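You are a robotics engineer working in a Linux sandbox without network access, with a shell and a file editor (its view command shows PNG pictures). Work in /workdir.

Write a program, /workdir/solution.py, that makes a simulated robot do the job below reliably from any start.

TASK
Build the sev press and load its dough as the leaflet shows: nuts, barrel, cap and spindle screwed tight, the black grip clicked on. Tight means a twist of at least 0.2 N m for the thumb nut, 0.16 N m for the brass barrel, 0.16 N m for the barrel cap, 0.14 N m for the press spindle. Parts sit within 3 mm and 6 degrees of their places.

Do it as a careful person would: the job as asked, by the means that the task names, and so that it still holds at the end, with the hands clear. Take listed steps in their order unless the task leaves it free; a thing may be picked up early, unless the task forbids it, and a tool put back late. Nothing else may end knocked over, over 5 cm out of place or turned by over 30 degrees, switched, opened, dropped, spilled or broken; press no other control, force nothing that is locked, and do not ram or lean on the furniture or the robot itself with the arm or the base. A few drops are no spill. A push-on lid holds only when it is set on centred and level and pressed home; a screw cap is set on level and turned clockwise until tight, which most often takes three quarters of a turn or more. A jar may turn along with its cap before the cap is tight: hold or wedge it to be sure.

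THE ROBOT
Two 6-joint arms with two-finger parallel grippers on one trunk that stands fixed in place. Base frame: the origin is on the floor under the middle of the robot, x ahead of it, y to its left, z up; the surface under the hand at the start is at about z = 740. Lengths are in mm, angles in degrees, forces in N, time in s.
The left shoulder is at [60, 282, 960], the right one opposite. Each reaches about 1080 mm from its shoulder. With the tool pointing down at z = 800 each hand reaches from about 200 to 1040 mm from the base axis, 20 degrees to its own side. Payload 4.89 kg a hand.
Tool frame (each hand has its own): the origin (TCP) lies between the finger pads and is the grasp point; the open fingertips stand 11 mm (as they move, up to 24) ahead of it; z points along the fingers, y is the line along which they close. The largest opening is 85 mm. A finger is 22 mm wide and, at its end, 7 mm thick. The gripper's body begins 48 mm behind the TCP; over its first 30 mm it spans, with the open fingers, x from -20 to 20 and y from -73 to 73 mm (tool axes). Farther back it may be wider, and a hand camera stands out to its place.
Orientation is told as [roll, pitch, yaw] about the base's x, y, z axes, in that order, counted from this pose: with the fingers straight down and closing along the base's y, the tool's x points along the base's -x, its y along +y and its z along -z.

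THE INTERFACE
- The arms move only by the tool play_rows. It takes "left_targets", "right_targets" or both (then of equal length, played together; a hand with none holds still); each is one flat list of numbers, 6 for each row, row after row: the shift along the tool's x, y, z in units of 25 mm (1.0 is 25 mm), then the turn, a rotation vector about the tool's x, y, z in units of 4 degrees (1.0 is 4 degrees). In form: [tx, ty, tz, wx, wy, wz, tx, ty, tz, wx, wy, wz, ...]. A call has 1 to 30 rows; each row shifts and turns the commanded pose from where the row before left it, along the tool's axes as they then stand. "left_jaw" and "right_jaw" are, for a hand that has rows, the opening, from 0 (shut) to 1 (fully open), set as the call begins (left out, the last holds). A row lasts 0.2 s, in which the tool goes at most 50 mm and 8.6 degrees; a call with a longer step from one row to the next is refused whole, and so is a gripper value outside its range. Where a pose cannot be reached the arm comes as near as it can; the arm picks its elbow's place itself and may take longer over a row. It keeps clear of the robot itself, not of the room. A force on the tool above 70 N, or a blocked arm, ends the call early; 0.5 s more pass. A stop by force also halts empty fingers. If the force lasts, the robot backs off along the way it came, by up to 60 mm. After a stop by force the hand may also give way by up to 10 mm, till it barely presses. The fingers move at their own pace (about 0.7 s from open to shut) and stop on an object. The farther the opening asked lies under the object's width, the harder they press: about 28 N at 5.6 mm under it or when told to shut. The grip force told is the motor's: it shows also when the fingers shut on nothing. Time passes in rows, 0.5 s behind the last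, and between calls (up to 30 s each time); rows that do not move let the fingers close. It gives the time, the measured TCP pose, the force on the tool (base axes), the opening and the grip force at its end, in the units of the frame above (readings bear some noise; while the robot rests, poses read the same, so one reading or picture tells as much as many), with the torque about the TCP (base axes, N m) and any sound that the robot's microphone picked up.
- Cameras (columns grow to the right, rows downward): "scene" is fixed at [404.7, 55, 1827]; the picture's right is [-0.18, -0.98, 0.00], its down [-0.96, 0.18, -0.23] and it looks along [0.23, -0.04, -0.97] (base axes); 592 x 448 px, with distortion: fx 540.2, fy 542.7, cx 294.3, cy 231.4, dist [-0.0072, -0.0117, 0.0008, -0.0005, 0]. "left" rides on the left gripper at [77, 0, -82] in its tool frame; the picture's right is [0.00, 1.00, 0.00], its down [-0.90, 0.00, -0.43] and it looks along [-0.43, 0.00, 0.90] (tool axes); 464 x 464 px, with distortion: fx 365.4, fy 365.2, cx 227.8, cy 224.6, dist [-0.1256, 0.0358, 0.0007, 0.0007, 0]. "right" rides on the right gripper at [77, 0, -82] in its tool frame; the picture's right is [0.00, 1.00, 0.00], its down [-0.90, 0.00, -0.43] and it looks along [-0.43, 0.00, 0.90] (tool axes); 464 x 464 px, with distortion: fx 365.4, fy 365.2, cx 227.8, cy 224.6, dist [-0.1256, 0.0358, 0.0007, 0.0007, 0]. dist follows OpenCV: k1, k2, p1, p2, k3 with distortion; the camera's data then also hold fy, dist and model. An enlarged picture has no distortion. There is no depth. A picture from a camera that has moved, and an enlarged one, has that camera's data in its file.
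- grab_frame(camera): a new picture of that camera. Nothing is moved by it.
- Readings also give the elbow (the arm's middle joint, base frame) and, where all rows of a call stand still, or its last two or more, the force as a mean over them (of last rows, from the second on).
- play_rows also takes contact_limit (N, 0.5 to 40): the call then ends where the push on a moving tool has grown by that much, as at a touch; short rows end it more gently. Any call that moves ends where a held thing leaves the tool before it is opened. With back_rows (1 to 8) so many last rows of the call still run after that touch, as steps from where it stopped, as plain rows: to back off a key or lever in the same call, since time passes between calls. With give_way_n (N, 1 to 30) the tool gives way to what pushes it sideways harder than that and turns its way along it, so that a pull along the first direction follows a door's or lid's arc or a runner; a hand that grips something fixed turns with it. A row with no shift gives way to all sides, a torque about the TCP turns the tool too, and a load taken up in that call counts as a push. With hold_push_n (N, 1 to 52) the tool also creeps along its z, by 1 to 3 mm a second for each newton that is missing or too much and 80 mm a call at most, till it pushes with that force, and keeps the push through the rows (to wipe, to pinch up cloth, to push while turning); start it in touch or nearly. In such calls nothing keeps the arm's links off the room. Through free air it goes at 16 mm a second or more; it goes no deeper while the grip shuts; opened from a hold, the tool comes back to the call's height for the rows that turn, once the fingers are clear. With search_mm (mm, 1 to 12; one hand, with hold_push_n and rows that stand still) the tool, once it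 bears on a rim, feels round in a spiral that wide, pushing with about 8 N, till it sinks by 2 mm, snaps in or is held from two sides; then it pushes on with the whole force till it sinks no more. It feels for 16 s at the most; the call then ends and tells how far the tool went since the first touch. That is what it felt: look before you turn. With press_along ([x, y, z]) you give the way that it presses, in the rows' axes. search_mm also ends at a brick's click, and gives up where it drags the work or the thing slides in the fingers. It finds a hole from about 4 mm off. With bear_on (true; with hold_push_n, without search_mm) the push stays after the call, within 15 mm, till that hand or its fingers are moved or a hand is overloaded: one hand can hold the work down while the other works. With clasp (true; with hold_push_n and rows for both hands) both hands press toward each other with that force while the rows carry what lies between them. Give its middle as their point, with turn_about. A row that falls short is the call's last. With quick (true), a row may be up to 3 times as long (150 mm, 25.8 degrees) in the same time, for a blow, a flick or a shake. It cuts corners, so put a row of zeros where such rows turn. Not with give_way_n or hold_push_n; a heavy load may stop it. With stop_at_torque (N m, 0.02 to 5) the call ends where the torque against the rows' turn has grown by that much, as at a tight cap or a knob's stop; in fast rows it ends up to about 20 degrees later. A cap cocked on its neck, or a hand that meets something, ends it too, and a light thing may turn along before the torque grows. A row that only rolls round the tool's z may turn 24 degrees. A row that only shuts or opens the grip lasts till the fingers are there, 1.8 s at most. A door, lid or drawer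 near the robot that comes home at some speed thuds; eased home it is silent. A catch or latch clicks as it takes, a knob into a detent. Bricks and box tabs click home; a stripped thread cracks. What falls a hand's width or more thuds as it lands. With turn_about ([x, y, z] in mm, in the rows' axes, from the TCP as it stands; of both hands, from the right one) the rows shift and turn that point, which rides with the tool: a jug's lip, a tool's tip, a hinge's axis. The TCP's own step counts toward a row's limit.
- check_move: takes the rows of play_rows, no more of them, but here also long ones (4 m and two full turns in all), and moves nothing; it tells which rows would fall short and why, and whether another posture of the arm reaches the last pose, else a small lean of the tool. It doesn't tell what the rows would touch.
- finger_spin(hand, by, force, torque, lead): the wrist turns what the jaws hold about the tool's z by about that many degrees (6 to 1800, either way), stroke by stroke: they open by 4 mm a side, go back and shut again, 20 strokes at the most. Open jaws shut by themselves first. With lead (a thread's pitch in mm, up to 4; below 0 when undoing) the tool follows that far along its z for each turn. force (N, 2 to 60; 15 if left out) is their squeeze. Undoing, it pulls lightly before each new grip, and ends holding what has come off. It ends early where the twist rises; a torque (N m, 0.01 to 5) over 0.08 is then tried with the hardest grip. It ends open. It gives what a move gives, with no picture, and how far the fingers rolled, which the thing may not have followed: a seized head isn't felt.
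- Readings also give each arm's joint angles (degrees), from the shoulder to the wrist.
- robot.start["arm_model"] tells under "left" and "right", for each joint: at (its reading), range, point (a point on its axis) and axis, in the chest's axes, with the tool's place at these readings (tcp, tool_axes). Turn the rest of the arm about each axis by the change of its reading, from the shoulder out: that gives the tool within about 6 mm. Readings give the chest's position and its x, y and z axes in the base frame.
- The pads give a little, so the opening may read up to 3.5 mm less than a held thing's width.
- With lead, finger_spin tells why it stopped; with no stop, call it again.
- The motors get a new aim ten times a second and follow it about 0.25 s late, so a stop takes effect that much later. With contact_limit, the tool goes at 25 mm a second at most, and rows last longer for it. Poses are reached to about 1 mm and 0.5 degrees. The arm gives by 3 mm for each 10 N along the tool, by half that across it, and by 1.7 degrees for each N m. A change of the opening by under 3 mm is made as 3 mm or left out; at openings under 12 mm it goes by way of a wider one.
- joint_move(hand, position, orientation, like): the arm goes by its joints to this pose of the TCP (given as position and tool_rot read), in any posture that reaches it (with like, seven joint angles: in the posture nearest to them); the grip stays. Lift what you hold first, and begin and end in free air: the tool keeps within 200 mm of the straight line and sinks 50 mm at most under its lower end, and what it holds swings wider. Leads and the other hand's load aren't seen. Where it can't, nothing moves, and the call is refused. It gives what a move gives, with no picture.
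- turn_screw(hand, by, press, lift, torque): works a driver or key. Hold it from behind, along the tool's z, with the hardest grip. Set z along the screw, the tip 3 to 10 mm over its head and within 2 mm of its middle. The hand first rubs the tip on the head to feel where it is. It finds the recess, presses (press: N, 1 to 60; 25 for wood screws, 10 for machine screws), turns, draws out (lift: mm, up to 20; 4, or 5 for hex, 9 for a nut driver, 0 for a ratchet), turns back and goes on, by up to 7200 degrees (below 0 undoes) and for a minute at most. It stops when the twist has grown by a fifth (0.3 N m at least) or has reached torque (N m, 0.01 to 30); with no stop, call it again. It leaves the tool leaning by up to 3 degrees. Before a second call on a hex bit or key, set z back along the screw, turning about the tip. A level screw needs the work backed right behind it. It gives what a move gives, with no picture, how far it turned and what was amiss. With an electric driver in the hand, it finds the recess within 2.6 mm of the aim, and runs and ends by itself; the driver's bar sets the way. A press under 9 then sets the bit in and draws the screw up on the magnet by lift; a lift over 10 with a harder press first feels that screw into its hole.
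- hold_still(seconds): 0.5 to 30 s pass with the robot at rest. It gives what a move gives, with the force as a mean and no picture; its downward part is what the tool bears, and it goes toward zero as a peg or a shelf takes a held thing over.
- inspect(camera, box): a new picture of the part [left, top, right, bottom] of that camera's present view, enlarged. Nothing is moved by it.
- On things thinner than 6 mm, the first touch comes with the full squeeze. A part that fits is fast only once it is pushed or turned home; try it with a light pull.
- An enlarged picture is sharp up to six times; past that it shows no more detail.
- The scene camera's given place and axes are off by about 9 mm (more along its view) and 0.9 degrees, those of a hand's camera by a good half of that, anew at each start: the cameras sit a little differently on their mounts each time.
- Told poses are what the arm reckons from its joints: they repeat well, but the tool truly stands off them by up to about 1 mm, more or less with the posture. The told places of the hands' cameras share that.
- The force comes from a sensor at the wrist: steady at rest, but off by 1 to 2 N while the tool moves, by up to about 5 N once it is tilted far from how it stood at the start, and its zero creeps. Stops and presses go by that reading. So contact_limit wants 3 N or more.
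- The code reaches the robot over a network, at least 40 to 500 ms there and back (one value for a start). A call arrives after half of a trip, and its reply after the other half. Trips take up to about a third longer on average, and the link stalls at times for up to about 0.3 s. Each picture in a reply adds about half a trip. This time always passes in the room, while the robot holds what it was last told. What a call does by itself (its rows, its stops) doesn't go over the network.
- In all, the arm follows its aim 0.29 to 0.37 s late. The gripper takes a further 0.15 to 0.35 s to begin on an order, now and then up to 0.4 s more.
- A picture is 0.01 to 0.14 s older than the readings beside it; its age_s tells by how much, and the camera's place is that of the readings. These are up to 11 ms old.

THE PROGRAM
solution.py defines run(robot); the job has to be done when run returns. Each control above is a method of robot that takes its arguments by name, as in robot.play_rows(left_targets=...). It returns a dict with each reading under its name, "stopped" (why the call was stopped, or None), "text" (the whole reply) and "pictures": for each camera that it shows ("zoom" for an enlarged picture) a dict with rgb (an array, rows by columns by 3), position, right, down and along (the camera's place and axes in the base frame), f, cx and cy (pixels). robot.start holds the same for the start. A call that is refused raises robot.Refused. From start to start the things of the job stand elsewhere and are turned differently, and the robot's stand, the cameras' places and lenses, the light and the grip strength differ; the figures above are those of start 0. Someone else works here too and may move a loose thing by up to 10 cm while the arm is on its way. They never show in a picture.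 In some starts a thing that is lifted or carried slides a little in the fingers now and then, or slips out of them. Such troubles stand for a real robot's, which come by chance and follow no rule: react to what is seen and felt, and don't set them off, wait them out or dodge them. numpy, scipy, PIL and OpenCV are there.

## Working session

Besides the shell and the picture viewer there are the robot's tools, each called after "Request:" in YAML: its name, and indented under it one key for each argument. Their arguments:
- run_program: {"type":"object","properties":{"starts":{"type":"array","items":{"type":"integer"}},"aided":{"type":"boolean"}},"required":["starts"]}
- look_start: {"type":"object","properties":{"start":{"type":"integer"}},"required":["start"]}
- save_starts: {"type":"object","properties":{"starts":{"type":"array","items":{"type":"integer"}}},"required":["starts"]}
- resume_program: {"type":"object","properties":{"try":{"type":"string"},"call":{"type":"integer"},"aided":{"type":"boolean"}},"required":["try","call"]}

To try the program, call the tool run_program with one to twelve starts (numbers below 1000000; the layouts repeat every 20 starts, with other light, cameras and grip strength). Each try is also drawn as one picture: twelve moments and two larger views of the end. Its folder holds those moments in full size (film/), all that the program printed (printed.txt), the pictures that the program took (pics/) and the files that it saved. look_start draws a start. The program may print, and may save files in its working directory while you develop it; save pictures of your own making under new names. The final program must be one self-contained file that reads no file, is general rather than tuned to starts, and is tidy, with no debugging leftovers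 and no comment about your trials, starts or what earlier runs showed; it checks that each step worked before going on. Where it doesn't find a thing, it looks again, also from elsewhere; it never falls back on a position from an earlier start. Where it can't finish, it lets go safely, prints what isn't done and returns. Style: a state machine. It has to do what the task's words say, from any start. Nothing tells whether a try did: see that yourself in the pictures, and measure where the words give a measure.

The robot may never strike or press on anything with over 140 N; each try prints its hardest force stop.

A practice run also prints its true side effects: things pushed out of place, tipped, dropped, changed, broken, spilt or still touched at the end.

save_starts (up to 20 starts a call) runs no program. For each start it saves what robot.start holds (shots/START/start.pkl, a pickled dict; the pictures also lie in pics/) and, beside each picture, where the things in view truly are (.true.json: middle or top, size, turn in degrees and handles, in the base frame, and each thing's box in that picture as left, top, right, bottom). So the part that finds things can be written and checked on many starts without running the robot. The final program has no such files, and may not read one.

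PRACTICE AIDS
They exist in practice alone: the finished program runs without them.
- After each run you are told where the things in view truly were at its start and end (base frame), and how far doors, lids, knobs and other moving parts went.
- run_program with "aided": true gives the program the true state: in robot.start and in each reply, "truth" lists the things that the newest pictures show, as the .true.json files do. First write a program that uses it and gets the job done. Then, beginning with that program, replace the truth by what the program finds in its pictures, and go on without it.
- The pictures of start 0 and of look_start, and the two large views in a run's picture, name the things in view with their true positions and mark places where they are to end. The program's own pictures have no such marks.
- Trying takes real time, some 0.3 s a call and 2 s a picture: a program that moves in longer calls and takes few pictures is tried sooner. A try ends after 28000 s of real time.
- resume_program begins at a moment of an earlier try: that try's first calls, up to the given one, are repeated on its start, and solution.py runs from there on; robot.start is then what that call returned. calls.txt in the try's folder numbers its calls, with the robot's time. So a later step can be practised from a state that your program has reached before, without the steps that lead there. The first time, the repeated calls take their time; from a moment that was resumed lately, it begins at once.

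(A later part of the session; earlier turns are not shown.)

```bash
cd /workdir && ls -la && ls src && wc -l src/* && cat src/a_head.py src/b_shapes.py
```

```text
total 128
drwxr-xr-x  8 agent agent  4096 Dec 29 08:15 .
drwxr-xr-x 22 root  root   4096 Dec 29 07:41 ..
-rw-r--r--  1 agent agent  1797 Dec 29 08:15 dev.py
-rw-r--r--  1 agent agent  8289 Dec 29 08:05 geo.pkl
-rw-r--r--  1 agent agent  2232 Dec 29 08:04 geo1.py
-rw-r--r--  1 agent agent  2039 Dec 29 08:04 geo2.py
-rw-r--r--  1 agent agent  4034 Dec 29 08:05 geo3.py
-rw-r--r--  1 agent agent  2546 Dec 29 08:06 geo4.py
-rw-r--r--  1 agent agent  2441 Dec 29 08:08 lib0.py
-rw-r--r--  1 agent agent   674 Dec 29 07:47 mont.py
-rw-r--r--  1 agent agent   480 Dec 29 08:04 mounts0.pkl
drwxr-xr-x  2 agent agent  4096 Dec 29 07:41 pics
drwxr-xr-x 20 agent agent  4096 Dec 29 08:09 runs
drwxr-xr-x 22 agent agent  4096 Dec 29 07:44 shots
-rw-r--r--  1 agent agent  3288 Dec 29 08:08 solution.py
drwxr-xr-x  2 agent agent  4096 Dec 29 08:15 src
drwxr-xr-x  3 agent agent  4096 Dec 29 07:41 start0
-rw-r--r--  1 agent agent   601 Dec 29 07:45 survey.py
-rw-r--r--  1 agent agent 27258 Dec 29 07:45 survey.txt
-rw-r--r--  1 agent agent  1168 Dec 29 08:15 t1.py
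drwxr-xr-x  2 agent agent  4096 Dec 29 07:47 v
-rw-r--r--  1 agent agent  4605 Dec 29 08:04 vis0.py
a_head.py
b_shapes.py
c_vision.py
d_arm.py
   86 src/a_head.py
  212 src/b_shapes.py
  175 src/c_vision.py
  148 src/d_arm.py
  621 total
"""Builds a sev press with two arms: finds each part by its outline, fits it, and checks it."""
import math

import cv2
import numpy as np
from numpy.lib.stride_tricks import sliding_window_view
from scipy.spatial.transform import Rotation

EX, EY, EZ = np.eye(3)
TOOL_DOWN = np.diag([-1.0, 1.0, -1.0])


# ---------------------------------------------------------------- geometry

def unit(v):
    return np.asarray(v, float) / max(np.linalg.norm(v), 1e-12)


def turn(axis, degrees):
    return cv2.Rodrigues(unit(axis) * math.radians(degrees))[0]


def rotvec(R):
    return Rotation.from_matrix(R).as_rotvec(degrees=True)


def angle_between(a, b):
    return math.degrees(math.acos(np.clip(unit(a) @ unit(b), -1, 1)))


def swing(a, b):
    """The shortest rotation that takes direction a to direction b."""
    axis = np.cross(a, b)
    if np.linalg.norm(axis) < 1e-9:
        axis = np.cross(a, EX if abs(a[0]) < 0.9 else EY)
    return turn(axis, angle_between(a, b))


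def heading(degrees):
    return np.array([math.cos(math.radians(degrees)), math.sin(math.radians(degrees)), 0.0])


def bearing(v):
    return math.degrees(math.atan2(v[1], v[0]))


def wrap(degrees, period=360.0):
    return (degrees + period / 2) % period - period / 2


def tool_rotation(yaw, pitch=0.0):
    return turn(EZ, yaw) @ turn(EY, pitch) @ TOOL_DOWN


class Pose:
    def __init__(self, p=(0, 0, 0), R=None):
        self.p = np.array(p, float)
        self.R = np.eye(3) if R is None else np.array(R, float)

    def __matmul__(self, other):
        return Pose(self.p + self.R @ other.p, self.R @ other.R)

    def inverse(self):
        return Pose(-self.R.T @ self.p, self.R.T)

    def apply(self, points):
        return np.asarray(points, float) @ self.R.T + self.p

    def local(self, points):
        return (np.asarray(points, float) - self.p) @ self.R

    def moved(self, shift):
        return Pose(self.p + shift, self.R)

    def nudged(self, step):
        """This pose after a shift (mm) and a turn (radians) along its own axes."""
        return self @ Pose(step[:3], cv2.Rodrigues(np.array(step[3:], float))[0])

    @property
    def axis(self):
        return self.R[:, 2]

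    @property
    def tilt(self):
        return angle_between(self.axis, EZ)


# ---------------------------------------------------------------- solids and parts

SOFT = False  # marks a corner of a profile that shows no edge


class Lathe:
    """A solid of revolution about a line parallel to z. The profile lists (radius, height)."""
    CELL = 0.25

    def __init__(self, profile, at=(0, 0, 0), lobes=0, lobe_depth=0.0):
        self.profile = np.array([corner[:2] for corner in profile], float)
        self.creases = [corner for corner in profile if corner[0] > 0 and len(corner) == 2]
        self.at = np.array(at, float)
        self.lobes, self.lobe_depth = lobes, lobe_depth
        self.radius = self.profile[:, 0].max()
        self.low, self.high = self.profile[:, 1].min(), self.profile[:, 1].max()
        cells = (self.profile - [0, self.low - 2]) / self.CELL
        solid = np.zeros((int(cells[:, 1].max()) + 9, int(cells[:, 0].max()) + 9), np.uint8)
        cv2.fillPoly(solid, [np.round((cells - 0.5) * 16).astype(np.int32)], 1, shift=4)
        depth = cv2.distanceTransform(solid, cv2.DIST_L2, 5)
        self.field = (cv2.distanceTransform(1 - solid, cv2.DIST_L2, 5) - depth) * self.CELL

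    def distance(self, points):
        d = points - self.at
        r, z = np.hypot(d[..., 0], d[..., 1]), d[..., 2] - self.low + 2
        near_r = np.minimum(r, self.radius + 1.5)
        near_z = np.clip(z, 0.5, self.high - self.low + 3.5)
        near = self.field[(near_z / self.CELL).astype(int), (near_r / self.CELL).astype(int)]
        beyond = np.hypot(r - near_r, z - near_z)
        return np.where(beyond > 0, np.maximum(np.hypot(near, beyond), beyond + 1.5), near)

    def hides(self, points, eye):
        ray = eye - points
        ray /= np.linalg.norm(ray, axis=1)[:, None]
        half = (self.high - self.low) / 2
        reach = math.hypot(self.radius, half)
        towards = self.at + [0, 0, self.low + half] - points
        nearest = (towards * ray).sum(1)
        crossing = (towards ** 2).sum(1) - nearest ** 2 < reach ** 2
        steps = np.maximum(nearest[crossing] - reach, 0)[:, None] + np.arange(0, 2 * reach, 1.2)
        d = points[crossing, None] + ray[crossing, None] * steps[..., None] - self.at
        r = np.minimum(np.hypot(d[..., 0], d[..., 1]), self.radius + 1.5) / self.CELL
        z = np.clip(d[..., 2] - self.low + 2, 0.5, 2 * half + 3.5) / self.CELL
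        hidden = np.zeros(len(points), bool)
        hidden[crossing] = (self.field[z.astype(int), r.astype(int)] < -0.3 - self.lobe_depth).any(1)
        return hidden

    def circle(self, r, z, step):
        count = max(10, int(2 * math.pi * r / step))
        a = np.arange(count) * 2 * math.pi / count
        out, along = np.c_[np.cos(a), np.sin(a), 0 * a], np.c_[-np.sin(a), np.cos(a), 0 * a]
        depth = self.lobe_depth if r == self.radius else 0.0
        radius = r - depth * np.cos(self.lobes * a)
        tangent = along + out * (depth * self.lobes * np.sin(self.lobes * a) / r)[:, None]
        return self.at + out * radius[:, None] + z * EZ, tangent

    def outline(self, eye, step):
        """Points and tangents of the creases and of the silhouette seen from the eye."""
        curves = [self.circle(r, z, step) for r, z in self.creases]
        e = eye - self.at
        across, side = max(math.hypot(e[0], e[1]), 1e-6), bearing(e)
        for (r0, z0), (r1, z1) in zip(self.profile, self.profile[1:]):
            if z1 - z0 < 2.5 or r0 <= 0:
                continue
            cosine = (r0 + (r1 - r0) / (z1 - z0) * (e[2] - z0)) / across
            if abs(cosine) < 1:
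                for sign in (-1, 1):
                    out = heading(side + sign * math.degrees(math.acos(cosine)))
                    curves.append(segment(self.at + out * r0 + z0 * EZ, self.at + out * r1 + z1 * EZ, step))
        return curves

    def surface(self, step):
        rings = []
        for a, b in zip(self.profile, self.profile[1:]):
            for t in np.arange(0, 1, step / max(np.linalg.norm(b - a), 1e-6)):
                rings.append(self.circle(*np.maximum(a + t * (b - a), [0.1, -1e3]), step)[0])
        return np.vstack(rings)


class Block:
    """A box between two corners, turned about z. Only edges along the listed axes show."""

    def __init__(self, low, high, yaw=0.0, edges=(0, 1, 2)):
        self.low, self.high = np.minimum(low, high).astype(float), np.maximum(low, high).astype(float)
        self.R, self.edges = turn(EZ, yaw), edges

    def distance(self, points):
        local = points @ self.R
        gap = np.maximum(self.low - local, local - self.high)
        return np.linalg.norm(np.maximum(gap, 0), axis=-1) + np.minimum(gap.max(-1), 0)

    def hides(self, points, eye):
        start, ray = points @ self.R, (eye - points) @ self.R + 1e-9
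        a, b = (self.low + 0.2 - start) / ray, (self.high - 0.2 - start) / ray
        return np.maximum(np.minimum(a, b).max(1), 0) < np.minimum(np.maximum(a, b).min(1), 1)

    def lines(self, axes, step):
        curves = []
        for axis in axes:
            for corner in np.ndindex(2, 2, 2):
                if corner[axis] == 0:
                    start = np.where(corner, self.high, self.low)
                    end = np.where(np.arange(3) == axis, self.high, start)
                    curves.append(segment(self.R @ start, self.R @ end, step))
        return curves

    def outline(self, eye, step):
        return self.lines(self.edges, step)

    def surface(self, step):
        ticks = [np.linspace(a, b, int((b - a) / step) + 2) for a, b in zip(self.low, self.high)]
        grid = np.stack(np.meshgrid(*ticks), -1).reshape(-1, 3)
        return grid[((grid == self.low) | (grid == self.high)).any(1)] @ self.R.T


def segment(start, end, step):
    count = max(2, int(np.linalg.norm(end - start) / step))
    t = (np.arange(count) + 0.5) / count
    return start + np.outer(t, end - start), np.tile(unit(end - start), (count, 1))


class Shape:
    """A thing's solids. Its origin is the middle of its foot, and z is its axis."""

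    def __init__(self, name, colour, solids, step=2.0, period=0):
        self.name, self.colour, self.solids, self.step = name, colour, solids, step
        self.period = period  # degrees after which it looks the same again; 0 for round things
        self.cloud = np.vstack([solid.surface(2.5 * step) for solid in solids])
        self.height = self.cloud[:, 2].max()
        self.middle = np.array([0, 0, self.height / 2])
        self.reach = np.linalg.norm(self.cloud - self.middle, axis=1).max()

    def distance(self, points):
        return np.min([solid.distance(points) for solid in self.solids], axis=0)

    def hides(self, points, eye):
        return np.any([solid.hides(points, eye) for solid in self.solids], axis=0)

    def outline(self, eye, coarseness=1.0):
        curves = [curve for solid in self.solids for curve in solid.outline(eye, self.step * coarseness)]
        points, tangents = (np.vstack(part) for part in zip(*curves))
        shown = ~self.hides(points, eye)
        return points[shown], tangents[shown]


STUD_ANGLES = (90, 210, 330)
STUDS = [60 * heading(angle) for angle in STUD_ANGLES]

BASE = Shape("press base", "red", [
    Lathe([(0, 0), (80, 0, SOFT), (80, 9.2), (79, 10, SOFT), (31.6, 10, SOFT), (31.6, 14), (28.8, 14),
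           (28.8, 10), (0, 10)]),
    *[Lathe([(0, 10), (4, 10, SOFT), (4, 66.5, SOFT), (3, 68), (0, 68)], at) for at in STUDS]], 4.0, 120)
DISH = Shape("catch dish", "pale", [
    Lathe([(0, 0), (27, 0), (37, 24), (35, 24), (25.5, 4), (0, 4)])], 3.0)
SLEEVE = Shape("leg sleeve", "black", [Lathe([(5.5, 0), (9, 0), (9, 42), (5.5, 42)])], 1.5)
CRADLE = Shape("cradle", "red", [
    Lathe([(20, 0), (34, 0), (34, 8), (28, 8, SOFT), (28, 14), (25.8, 14), (24.9, 8), (20, 8)]),
    *[Lathe([(5.9, 0, SOFT), (12.5, 0), (12.5, 8), (4.6, 8)], at) for at in STUDS],
    *[Block((33, -8, 0), (50, 8, 8), angle, edges=(0,)) for angle in STUD_ANGLES]], 3.0, 120)
NUT = Shape("thumb nut", "gold", [
    Lathe([(5, 0), (8, 0), (8, 4), (12.9, 4), (12.9, 15), (4.3, 15)])], 1.5)
DIE = Shape("steel die", "pale", [Lathe([(0, 0), (24.4, 0), (24.4, 12), (21.2, 12), (21.2, 3), (0, 3)])])
BARREL = Shape("brass barrel", "gold", [
    Lathe([(28.5, 0), (32, 0), (32, 14.4), (24.7, 14.4), (24.7, 65.5), (22.4, 65.5), (21.2, 62, SOFT),
           (21.2, 11.5), (28.5, 11.5, SOFT)])], 3.0)
DOUGH = Shape("dough roll", "gold", [
    Lathe([(0, 0), (16.1, 0), (19.4, 4, SOFT), (19.4, 34, SOFT), (16.1, 38), (0, 38)])])
PISTON = Shape("white piston", "pale", [
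    Lathe([(0, 0), (18.5, 0, SOFT), (20.5, 2), (20.5, 20), (18.5, 22), (0, 22)])])
CAP = Shape("barrel cap", "gold", [
    Lathe([(25.3, 0), (29, 0), (29, 12), (12.5, 12), (12.5, 20), (7, 20), (5.3, 14, SOFT), (5.3, 7, SOFT),
           (25.3, 7, SOFT)])], 2.5)
SPINDLE = Shape("press spindle", "pale", [
    Lathe([(0, 0), (3.4, 0), (4.8, 4, SOFT), (4.8, 46.3, SOFT), (12.8, 46.3), (12.8, 59.3), (5, 59.3, SOFT),
           (5, 66, SOFT), (3.8, 68), (0, 68)])], 1.5)
GRIP = Shape("black hand grip", "black", [
    Lathe([(5.5, 0), (15, 0), (15, 13, SOFT), (27, 14), (27, 23.5), (0, 26), (0, 12), (5.5, 12, SOFT)],
          lobes=12, lobe_depth=1.0)], 1.5, 30)
HOLDER = Shape("spindle holder", "wood", [Block((-15, -15, 0), (15, 15, 22)),
                                          Lathe([(0, 21), (6, 21, SOFT), (6, 22), (0, 22)])], 2.0, 90)


class Item:
    """A thing at a pose."""

    def __init__(self, shape, pose, score=1.0):
        self.shape, self.pose, self.score = shape, pose, score

    @property
    def middle(self):
        return self.pose.apply(self.shape.middle)

    def distance(self, points):
        return self.shape.distance(self.pose.local(points))

    def hides(self, points, eye):
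        return self.shape.hides(self.pose.local(points), self.pose.local(eye))


def fingertip_lead(opening):
    """How far the fingertips stand ahead of the TCP."""
    return math.sqrt(57.15 ** 2 - (min(opening, 86) / 2 - 5) ** 2) - 32.7


def finger_blocks(opening):
    tip, half = fingertip_lead(opening), opening / 2
    return [Block((-wide, side * inner, tip - far), (wide, side * outer, tip - near))
            for side in (-1, 1) for wide, inner, outer, near, far in (
                (11, half, half + 7.5, 0, 14), (11, half, half + 14, 14, 38),
                (18, half + 2, half + 30, 38, 66))]
```

```bash
cd /workdir && cat src/c_vision.py src/d_arm.py dev.py
```

```text
# ---------------------------------------------------------------- pictures

class View:
    """An undistorted picture of a hand camera, with the hand's pose and opening."""

    def __init__(self, picture, arm):
        axes = Rotation.from_matrix(np.c_[picture["right"], picture["down"], picture["along"]])
        self.told = Pose(picture["position"], axes.as_matrix())
        self.camera = self.told.nudged(arm.mount)
        self.hand, self.tool, self.fingers = arm.name, arm.pose, finger_blocks(arm.opening)
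        self.f, self.centre = picture["f"], np.array([picture["cx"], picture["cy"]]) - 0.5
        self.rgb = np.asarray(picture["rgb"])
        self.size = np.array(self.rgb.shape[1::-1])
        self.image = cv2.GaussianBlur(np.sqrt(self.rgb.astype(np.float32) / 255), (0, 0), 0.8)
        grain = np.median(np.linalg.norm(self.image[:, 2:] - self.image[:, :-2], axis=2)) / 2
        self.faint = 0.004 + 2 * grain
        self.edge_maps = {}

    def project(self, points):
        seen = self.camera.local(points)
        return self.f * seen[..., :2] / np.maximum(seen[..., 2:], 1) + self.centre

    def scale(self, point):
        """Pixels to the millimetre at that point."""
        return self.f / max(self.camera.local(point)[2], 1)

    def shows(self, points, margin=4):
        pixels = self.project(points)
        shown = (pixels > margin).all(1) & (pixels < self.size - 1 - margin).all(1)
        local, eye = self.tool.local(points), self.tool.local(self.camera.p)
        for finger in self.fingers:
            shown &= ~finger.hides(local, eye)
        return shown

    def outline(self, shape, pose, occluders=(), coarseness=1.0):
        """The visible outline: its points on the thing, their pixels and their normals."""
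        points, tangents = shape.outline(pose.local(self.camera.p), coarseness)
        world = pose.apply(points)
        shown = self.shows(world)
        for item in occluders:
            shown &= ~item.hides(world, self.camera.p)
        pixels = self.project(world[shown])
        along = self.project(pose.apply(points + 0.1 * tangents)[shown]) - pixels
        normals = along[:, ::-1] * [1, -1] / np.maximum(np.linalg.norm(along, axis=1), 1e-9)[:, None]
        return points[shown], pixels, normals

    def nearest_edges(self, pixels, normals, spread):
        """Along each normal, the offset and the strength (0 to 1) of the likeliest edge."""
        reach = int(min(40, 2.5 * spread + 3))
        steps = np.arange(-reach, reach + 1.0)
        profile = 0
        for aside in (-2, 0, 2):
            line = (pixels + aside * normals[:, ::-1] * [1, -1])[:, None] + normals[:, None] * steps[:, None]
            profile = profile + cv2.remap(self.image, line.astype(np.float32), None, cv2.INTER_LINEAR,
                                          borderMode=cv2.BORDER_REPLICATE)
        slope = np.linalg.norm(profile[:, 2:] - profile[:, :-2], axis=2) / 6
        before, here, after, steps = slope[:, :-2], slope[:, 1:-1], slope[:, 2:], steps[2:-2]
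        strength = ((here >= before) & (here > after)) * here ** 2 / (here ** 2 + self.faint ** 2)
        merit = strength * (here + 1e-9) ** 0.25 * np.exp(-0.5 * (steps / spread) ** 2)
        best = np.arange(len(pixels)), merit.argmax(1)
        bend = np.minimum(before[best] - 2 * here[best] + after[best], -1e-9)
        fraction = np.clip(0.5 * (before[best] - after[best]) / bend, -0.5, 0.5)
        return steps[best[1]] + fraction, strength[best]

    def edge_map(self, shrink, border):
        """For eight directions of the normal, how much each pixel looks like such an edge."""
        if shrink not in self.edge_maps:
            small = cv2.resize(self.image, None, fx=1 / shrink, fy=1 / shrink, interpolation=cv2.INTER_AREA)
            gx, gy = cv2.Sobel(small, -1, 1, 0) / 8, cv2.Sobel(small, -1, 0, 1) / 8
            energy = (gx * gx + gy * gy).sum(2)
            floor = (0.006 + 2.5 * math.sqrt(np.median(energy))) ** 2
            cosine, sine = (gx * gx - gy * gy).sum(2) / (energy + floor), 2 * (gx * gy).sum(2) / (energy + floor)
            maps = [np.maximum(cosine * math.cos(a) + sine * math.sin(a), -0.3) for a in np.arange(8) * math.pi / 4]
            self.edge_maps[shrink] = np.array([cv2.GaussianBlur(m, (0, 0), 0.7) for m in maps])
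        if (shrink, border) not in self.edge_maps:
            self.edge_maps[shrink, border] = np.pad(self.edge_maps[shrink], ((0, 0), (border, border + 1),
                                                                             (border, border + 1)))
        return self.edge_maps[shrink, border]

    def shift_scores(self, shape, pose, reach, cell, occluders=()):
        """How well the outline meets edges when shifted in the picture by up to reach (mm)."""
        scale = self.scale(pose.p)
        shrink = max(1, round(scale * cell))
        border = 4 * math.ceil(reach * scale / shrink / 4)
        _, pixels, normals = self.outline(shape, pose, occluders, 1.7)
        direction = np.round(np.arctan2(normals[:, 1], normals[:, 0]) * 8 / math.pi).astype(int) % 8
        column, row = np.round((pixels + 0.5) / shrink - 0.5).astype(int).T
        windows = sliding_window_view(self.edge_map(shrink, border), (2 * border + 1,) * 2, axis=(1, 2))
        return windows[direction, row, column].sum(0), len(pixels), shrink


def search(shape, views, guesses, shifts, cell=1.0, occluders=()):
    """For each guessed pose, the best of the given shifts. Returns (score, pose), best first."""
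    results = []
    reach = np.linalg.norm(shifts, axis=1).max()
    for guess in guesses:
        middle = guess.apply(shape.middle)
        total, count = 0, 10
        for view in views:
            scores, points, shrink = view.shift_scores(shape, guess, reach, cell, occluders)
            moved = (view.project(middle + shifts) - view.project(middle)) / shrink + len(scores) // 2
            column, row = np.clip(np.round(moved).astype(int), 0, len(scores) - 1).T
            total, count = total + scores[row, column], count + points
        best = int(np.argmax(total))
        results.append((total[best] / count, guess.moved(shifts[best])))
    return sorted(results, key=lambda result: -result[0])


def shift_grid(across, up, step):
    ticks = np.arange(-int(across / step), int(across / step) + 1) * step
    heights = np.arange(-int(up / step / 1.5), int(up / step / 1.5) + 1) * step * 1.5
    grid = np.stack(np.meshgrid(ticks, ticks, heights), -1).reshape(-1, 3)
    return grid[np.hypot(grid[:, 0], grid[:, 1]) <= across]


FREE = (20, 20, 20, 30, 30, 30)
LEVEL = (20, 20, 20, 0.05, 0.05, 30)


def fit(shape, views, pose, spreads=(1.5, 1.0, 0.7, 0.5, 0.3, 0.3), prior=None, leeway=FREE, occluders=(),
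        mount=None):
    """Draws the outline onto the edges in the views and returns the fitted item.

    leeway says how far (mm, degrees, along its own axes) the thing may be from the prior pose. With mount,
    the camera's offset on its hand is fitted too and updated in place. Each view may shift a little by
    itself, as the arm stands slightly off its told pose.
    """
    prior = prior or pose
    size = 12 + 2 * len(views)
    slack = np.zeros((len(views), 2))
    stiffness = 1 / np.r_[leeway[:3], np.radians(leeway[3:]), [5] * 3, [0.009] * 3,
                          [0.3 if len(views) > 1 else 1e-3] * (size - 12)] ** 2
    score = 0.0
    for spread in spreads:
        normal, pull, matched, count = np.diag(stiffness), np.zeros(size), 0.0, 10
        for k, view in enumerate(views):
            if mount is not None:
                view.camera = view.told.nudged(mount)
            points, pixels, normals = view.outline(shape, pose, occluders)
            if len(points) == 0:
                continue
            scale = view.scale(pose.p)
            offset, strength = view.nearest_edges(pixels - slack[k] * scale, normals, max(1.0, spread * scale))
            weight = strength / (1 + (offset / max(1.0, 0.8 * spread * scale)) ** 2) ** 2
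            seen = view.camera.local(pose.apply(points))
            rate = np.c_[normals, -(normals * seen[:, :2]).sum(1) / seen[:, 2]] * (view.f / seen[:, 2:])
            own = rate @ view.camera.R.T @ pose.R
            jacobian = np.zeros((len(points), size))
            jacobian[:, :6] = np.c_[own, np.cross(points, own)]
            if mount is not None:
                jacobian[:, 6:12] = -np.c_[rate, np.cross(seen, rate)]
            jacobian[:, 12 + 2 * k:14 + 2 * k] = -rate[:, :2]
            noise = max(1.0, 0.3 * scale) ** 2
            normal += jacobian.T @ (jacobian * weight[:, None]) / noise
            pull += jacobian.T @ (weight * offset) / noise
            matched += (strength * np.exp(-0.5 * (offset / max(0.8, 0.35 * scale)) ** 2)).sum()
            count += len(points)
        away = prior.inverse() @ pose
        pull -= stiffness * np.r_[away.p, np.radians(rotvec(away.R)), np.zeros(6) if mount is None else mount,
                                  slack.ravel()]
        step = np.linalg.solve(normal, pull)
        pose, score = pose.nudged(step[:6]), matched / count
        slack += step[12:].reshape(-1, 2)
        if mount is not None:
            mount += step[6:12]
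    return Item(shape, pose, score)


def best_fit(shape, views, guesses, shifts, cell=1.0, keep=4, occluders=(), **options):
    """Searches round the guesses, fits the best few and returns the best of those."""
    starts = search(shape, views, guesses, shifts, cell, occluders)[:keep]
    return max((fit(shape, views, pose, occluders=occluders, **options) for _, pose in starts),
               key=lambda item: item.score)


# ---------------------------------------------------------------- arms

UPPER_ARM, FOREARM, WRIST_ASIDE, WRIST_AHEAD, TOOL_LENGTH = 425.0, 392.2, 133.5, 100.0, 242.0
CAMERA_AT, CAMERA_LOOKS = np.array([77.0, 0.0, -81.0]), unit([-0.43, 0.0, 0.903])
FULL_OPENING = 85.0
ROW_SHIFT, ROW_TURN, ROW_ROLL, MOST_ROWS = 48.0, 8.4, 23.0, 30


class Setback(Exception):
    """A step did not go as it should; the state machine decides what to do about it."""


class Posture:
    """The arm's swing about its column, and the wrist's nod, lean and spin (degrees)."""

    def __init__(self, angles, joints, margin):
        self.angles, self.joints, self.margin = np.array(angles), joints, margin

    @property
    def spin(self):
        return self.angles[3]


def wrist_rotation(angles):
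    swung, nod, lean, spin = angles
    return turn(EZ, swung) @ turn(EY, nod) @ turn(EX, lean) @ turn(EZ, spin) @ TOOL_DOWN


class Arm:
    def __init__(self, robot, name, readings):
        self.robot, self.name, self.readings = robot, name, readings
        self.side = 1 if name == "left" else -1
        model = robot.start["arm_model"][name]
        self.column = np.array(model["point"][0]) + robot.start["chest position"]
        self.lens = robot.start["pictures"][name]
        self.mount = np.zeros(6)
        self.load = None  # the item in the fingers, its pose given in the tool's frame

    # What the arm knows of itself

    def reading(self, key):
        return self.readings[f"{self.name}_{key}"]

    @property
    def pose(self):
        angles = Rotation.from_euler("xyz", self.reading("tool_rot"), degrees=True)
        return Pose(self.reading("position"), angles.as_matrix() @ TOOL_DOWN)

    @property
    def opening(self):
        return self.reading("gripper_width")

    def posture(self, pose):
        """The arm's posture at that pose; its margin is negative where the pose is out of reach."""
        wrist = pose.p - TOOL_LENGTH * pose.axis - self.column
        out = max(math.hypot(wrist[0], wrist[1]), WRIST_ASIDE + 1)
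        swung = bearing(wrist) + self.side * math.degrees(math.asin(WRIST_ASIDE / out))
        local = turn(EZ, -swung) @ pose.R @ TOOL_DOWN
        nod = math.atan2(local[0, 2], local[2, 2])
        lean = -math.degrees(math.asin(np.clip(local[1, 2], -1, 1)))
        spin = math.degrees(math.atan2(local[1, 0], local[1, 1]))
        joint = wrist - WRIST_AHEAD * (heading(swung) * math.cos(nod) - EZ * math.sin(nod))
        stretch = math.hypot(joint @ heading(swung), joint[2])
        margin = min(UPPER_ARM + FOREARM - 6 - stretch, stretch - 260, 171 - abs(spin), 72 - abs(lean),
                     60 - math.degrees(nod), math.degrees(nod) + 100)
        joint = self.column + joint
        return Posture((swung, math.degrees(nod), lean, spin),
                       np.array([joint, joint + self.side * WRIST_ASIDE * heading(swung - 90)]), margin)

    def line(self, start, goal, shift=ROW_SHIFT, rate=ROW_TURN):
        """Poses from start to goal: the TCP goes straight, the wrist's joints turn evenly."""
        a, b = self.posture(start).angles, self.posture(goal).angles
        count = max(1, math.ceil(np.linalg.norm(goal.p - start.p) / shift))
        while True:
            poses = [Pose(start.p + t * (goal.p - start.p), wrist_rotation(a + t * (b - a)))
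                     for t in np.arange(1, count + 1) / count]
            most = max(np.linalg.norm(rotvec(p.R.T @ q.R)) for p, q in zip([start] + poses, poses))
            if most <= rate:
                return poses
            count = max(count + 1, int(count * most / rate))

    # Moving

    def call(self, control, **arguments):
        reply = getattr(self.robot, control)(**arguments)
        self.readings.update(reply)
        return reply

    def play(self, rows, opening=None, **options):
        """Plays rows of (shift in mm, turn in degrees). Returns why it stopped, or None."""
        rows = np.array(rows, float) / ([25] * 3 + [4] * 3)
        if opening is not None:
            options[f"{self.name}_jaw"] = float(np.clip(opening / FULL_OPENING, 0, 1))
        for first in range(0, len(rows), MOST_ROWS):
            options[f"{self.name}_targets"] = rows[first:first + MOST_ROWS].ravel().tolist()
            stopped = self.call("play_rows", **options)["stopped"]
            if stopped:
                return stopped
        return None

    def rows_through(self, poses):
        steps = [a.inverse() @ b for a, b in zip([self.pose] + poses, poses)]
        return [np.r_[step.p, rotvec(step.R)] for step in steps]

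    def follow(self, poses, opening=None, **options):
        return self.play(self.rows_through(poses), opening, **options)

    def move(self, goal, opening=None, shift=ROW_SHIFT, **options):
        return self.follow(self.line(self.pose, goal, shift), opening, **options)

    def settle(self, goal, within=0.45):
        """Moves to a pose close by and takes out what the arm falls short of it."""
        for _ in range(3):
            miss = self.pose.inverse() @ goal
            if np.linalg.norm(miss.p) < within and np.linalg.norm(rotvec(miss.R)) < 0.4:
                break
            if self.move(goal):
                break

    def roll(self, degrees, rate=ROW_ROLL, **options):
        count = max(1, math.ceil(abs(degrees) / rate))
        return self.play([[0, 0, 0, 0, 0, degrees / count]] * count, **options)

    def set_jaws(self, opening):
        self.play([np.zeros(6)], opening)

    def feel(self):
        """The steady force on the tool, in the base's axes."""
        self.call("hold_still", seconds=0.5)
        return np.array(self.reading("mean force"))

    # Looking

    def look(self, point=None, radius=0.0):
        """A picture of the whole view, or enlarged round a ball at that point."""
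        rows, columns = self.lens["rgb"].shape[:2]
        box = [0, 0, columns, rows]
        if point is not None:
            camera = self.pose @ Pose(CAMERA_AT, np.c_[EY, np.cross(CAMERA_LOOKS, EY), CAMERA_LOOKS])
            seen = camera.nudged(self.mount).local(point)
            slant = seen[:2] / max(seen[2], 1)
            pixel = self.lens["f"] * slant * (1 + self.lens["dist"][0] * min(slant @ slant, 0.6))
            half = np.clip(1.1 * self.lens["f"] * radius / max(seen[2], 1), 42, min(rows, columns) / 2)
            middle = np.clip(pixel + [self.lens["cx"], self.lens["cy"]], half, [columns - half, rows - half])
            box = [int(round(v)) for v in (*(middle - half), *(middle + half))]
        return View(self.robot.inspect(camera=self.name, box=box)["pictures"]["zoom"], self)

import os,pickle,glob,json,time
for f in sorted(glob.glob('/workdir/src/[a-h]_*.py')): exec(compile(open(f).read(),f,'exec'))
from PIL import Image
class FakeArm:
    def __init__(s,d,mount=None,opening=85): s.name=d['h'];s.pose=Pose(d['p'],d['R']);s.opening=opening;s.mount=np.zeros(6) if mount is None else mount
def overlay(v,items,z=1,occ=()):
    im=cv2.resize((np.sqrt(v.rgb/255.)*255).astype(np.uint8),None,fx=z,fy=z,interpolation=cv2.INTER_CUBIC)
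    for it in items:
        P,uv,n=v.outline(it.shape,it.pose,occ)
        if not len(P): continue
        off,st=v.nearest_edges(uv,n,1.5)
        for u,o,s in zip(uv,off,st):
            cv2.circle(im,tuple(np.round(((u+.5)*z-.5)*16).astype(int)),14,(0,255,0) if abs(o)<1.3 and s>.4 else (255,0,255),-1,cv2.LINE_AA,4)
    return im
def grid(ims,cols,out,scale=1):
    ims=list(ims);H=max(i.shape[0] for i in ims);W=max(i.shape[1] for i in ims)
    ims=[np.pad(i,((0,H-i.shape[0]),(0,W-i.shape[1]),(0,0))) for i in ims]
    while len(ims)%cols: ims.append(ims[0]*0)
    im=np.vstack([np.hstack(ims[i:i+cols]) for i in range(0,len(ims),cols)])
    if scale!=1: im=cv2.resize(im,None,fx=scale,fy=scale,interpolation=cv2.INTER_AREA)
    Image.fromarray(im).save(out)
NAMES={'press base':BASE,'catch dish':DISH,'leg sleeve':SLEEVE,'three-armed cradle':CRADLE,'steel die':DIE,'dough roll':DOUGH,'white piston':PISTON,'thumb nut':NUT,'brass barrel':BARREL,'barrel cap':CAP,'press spindle':SPINDLE,'black hand grip':GRIP}
def truth(s):
    T={}
    for c in ['scene','left','right']:
        for t in json.load(open(f'/workdir/shots/{s%20}/pics/000_{c}.true.json'))['things']: T[(t['name'],tuple(t['centre']))]=t
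    return list(T.values())
class FakeRobot:
    def __init__(s,n=0): s.start=pickle.load(open(f'/workdir/shots/{n}/start.pkl','rb'))
```

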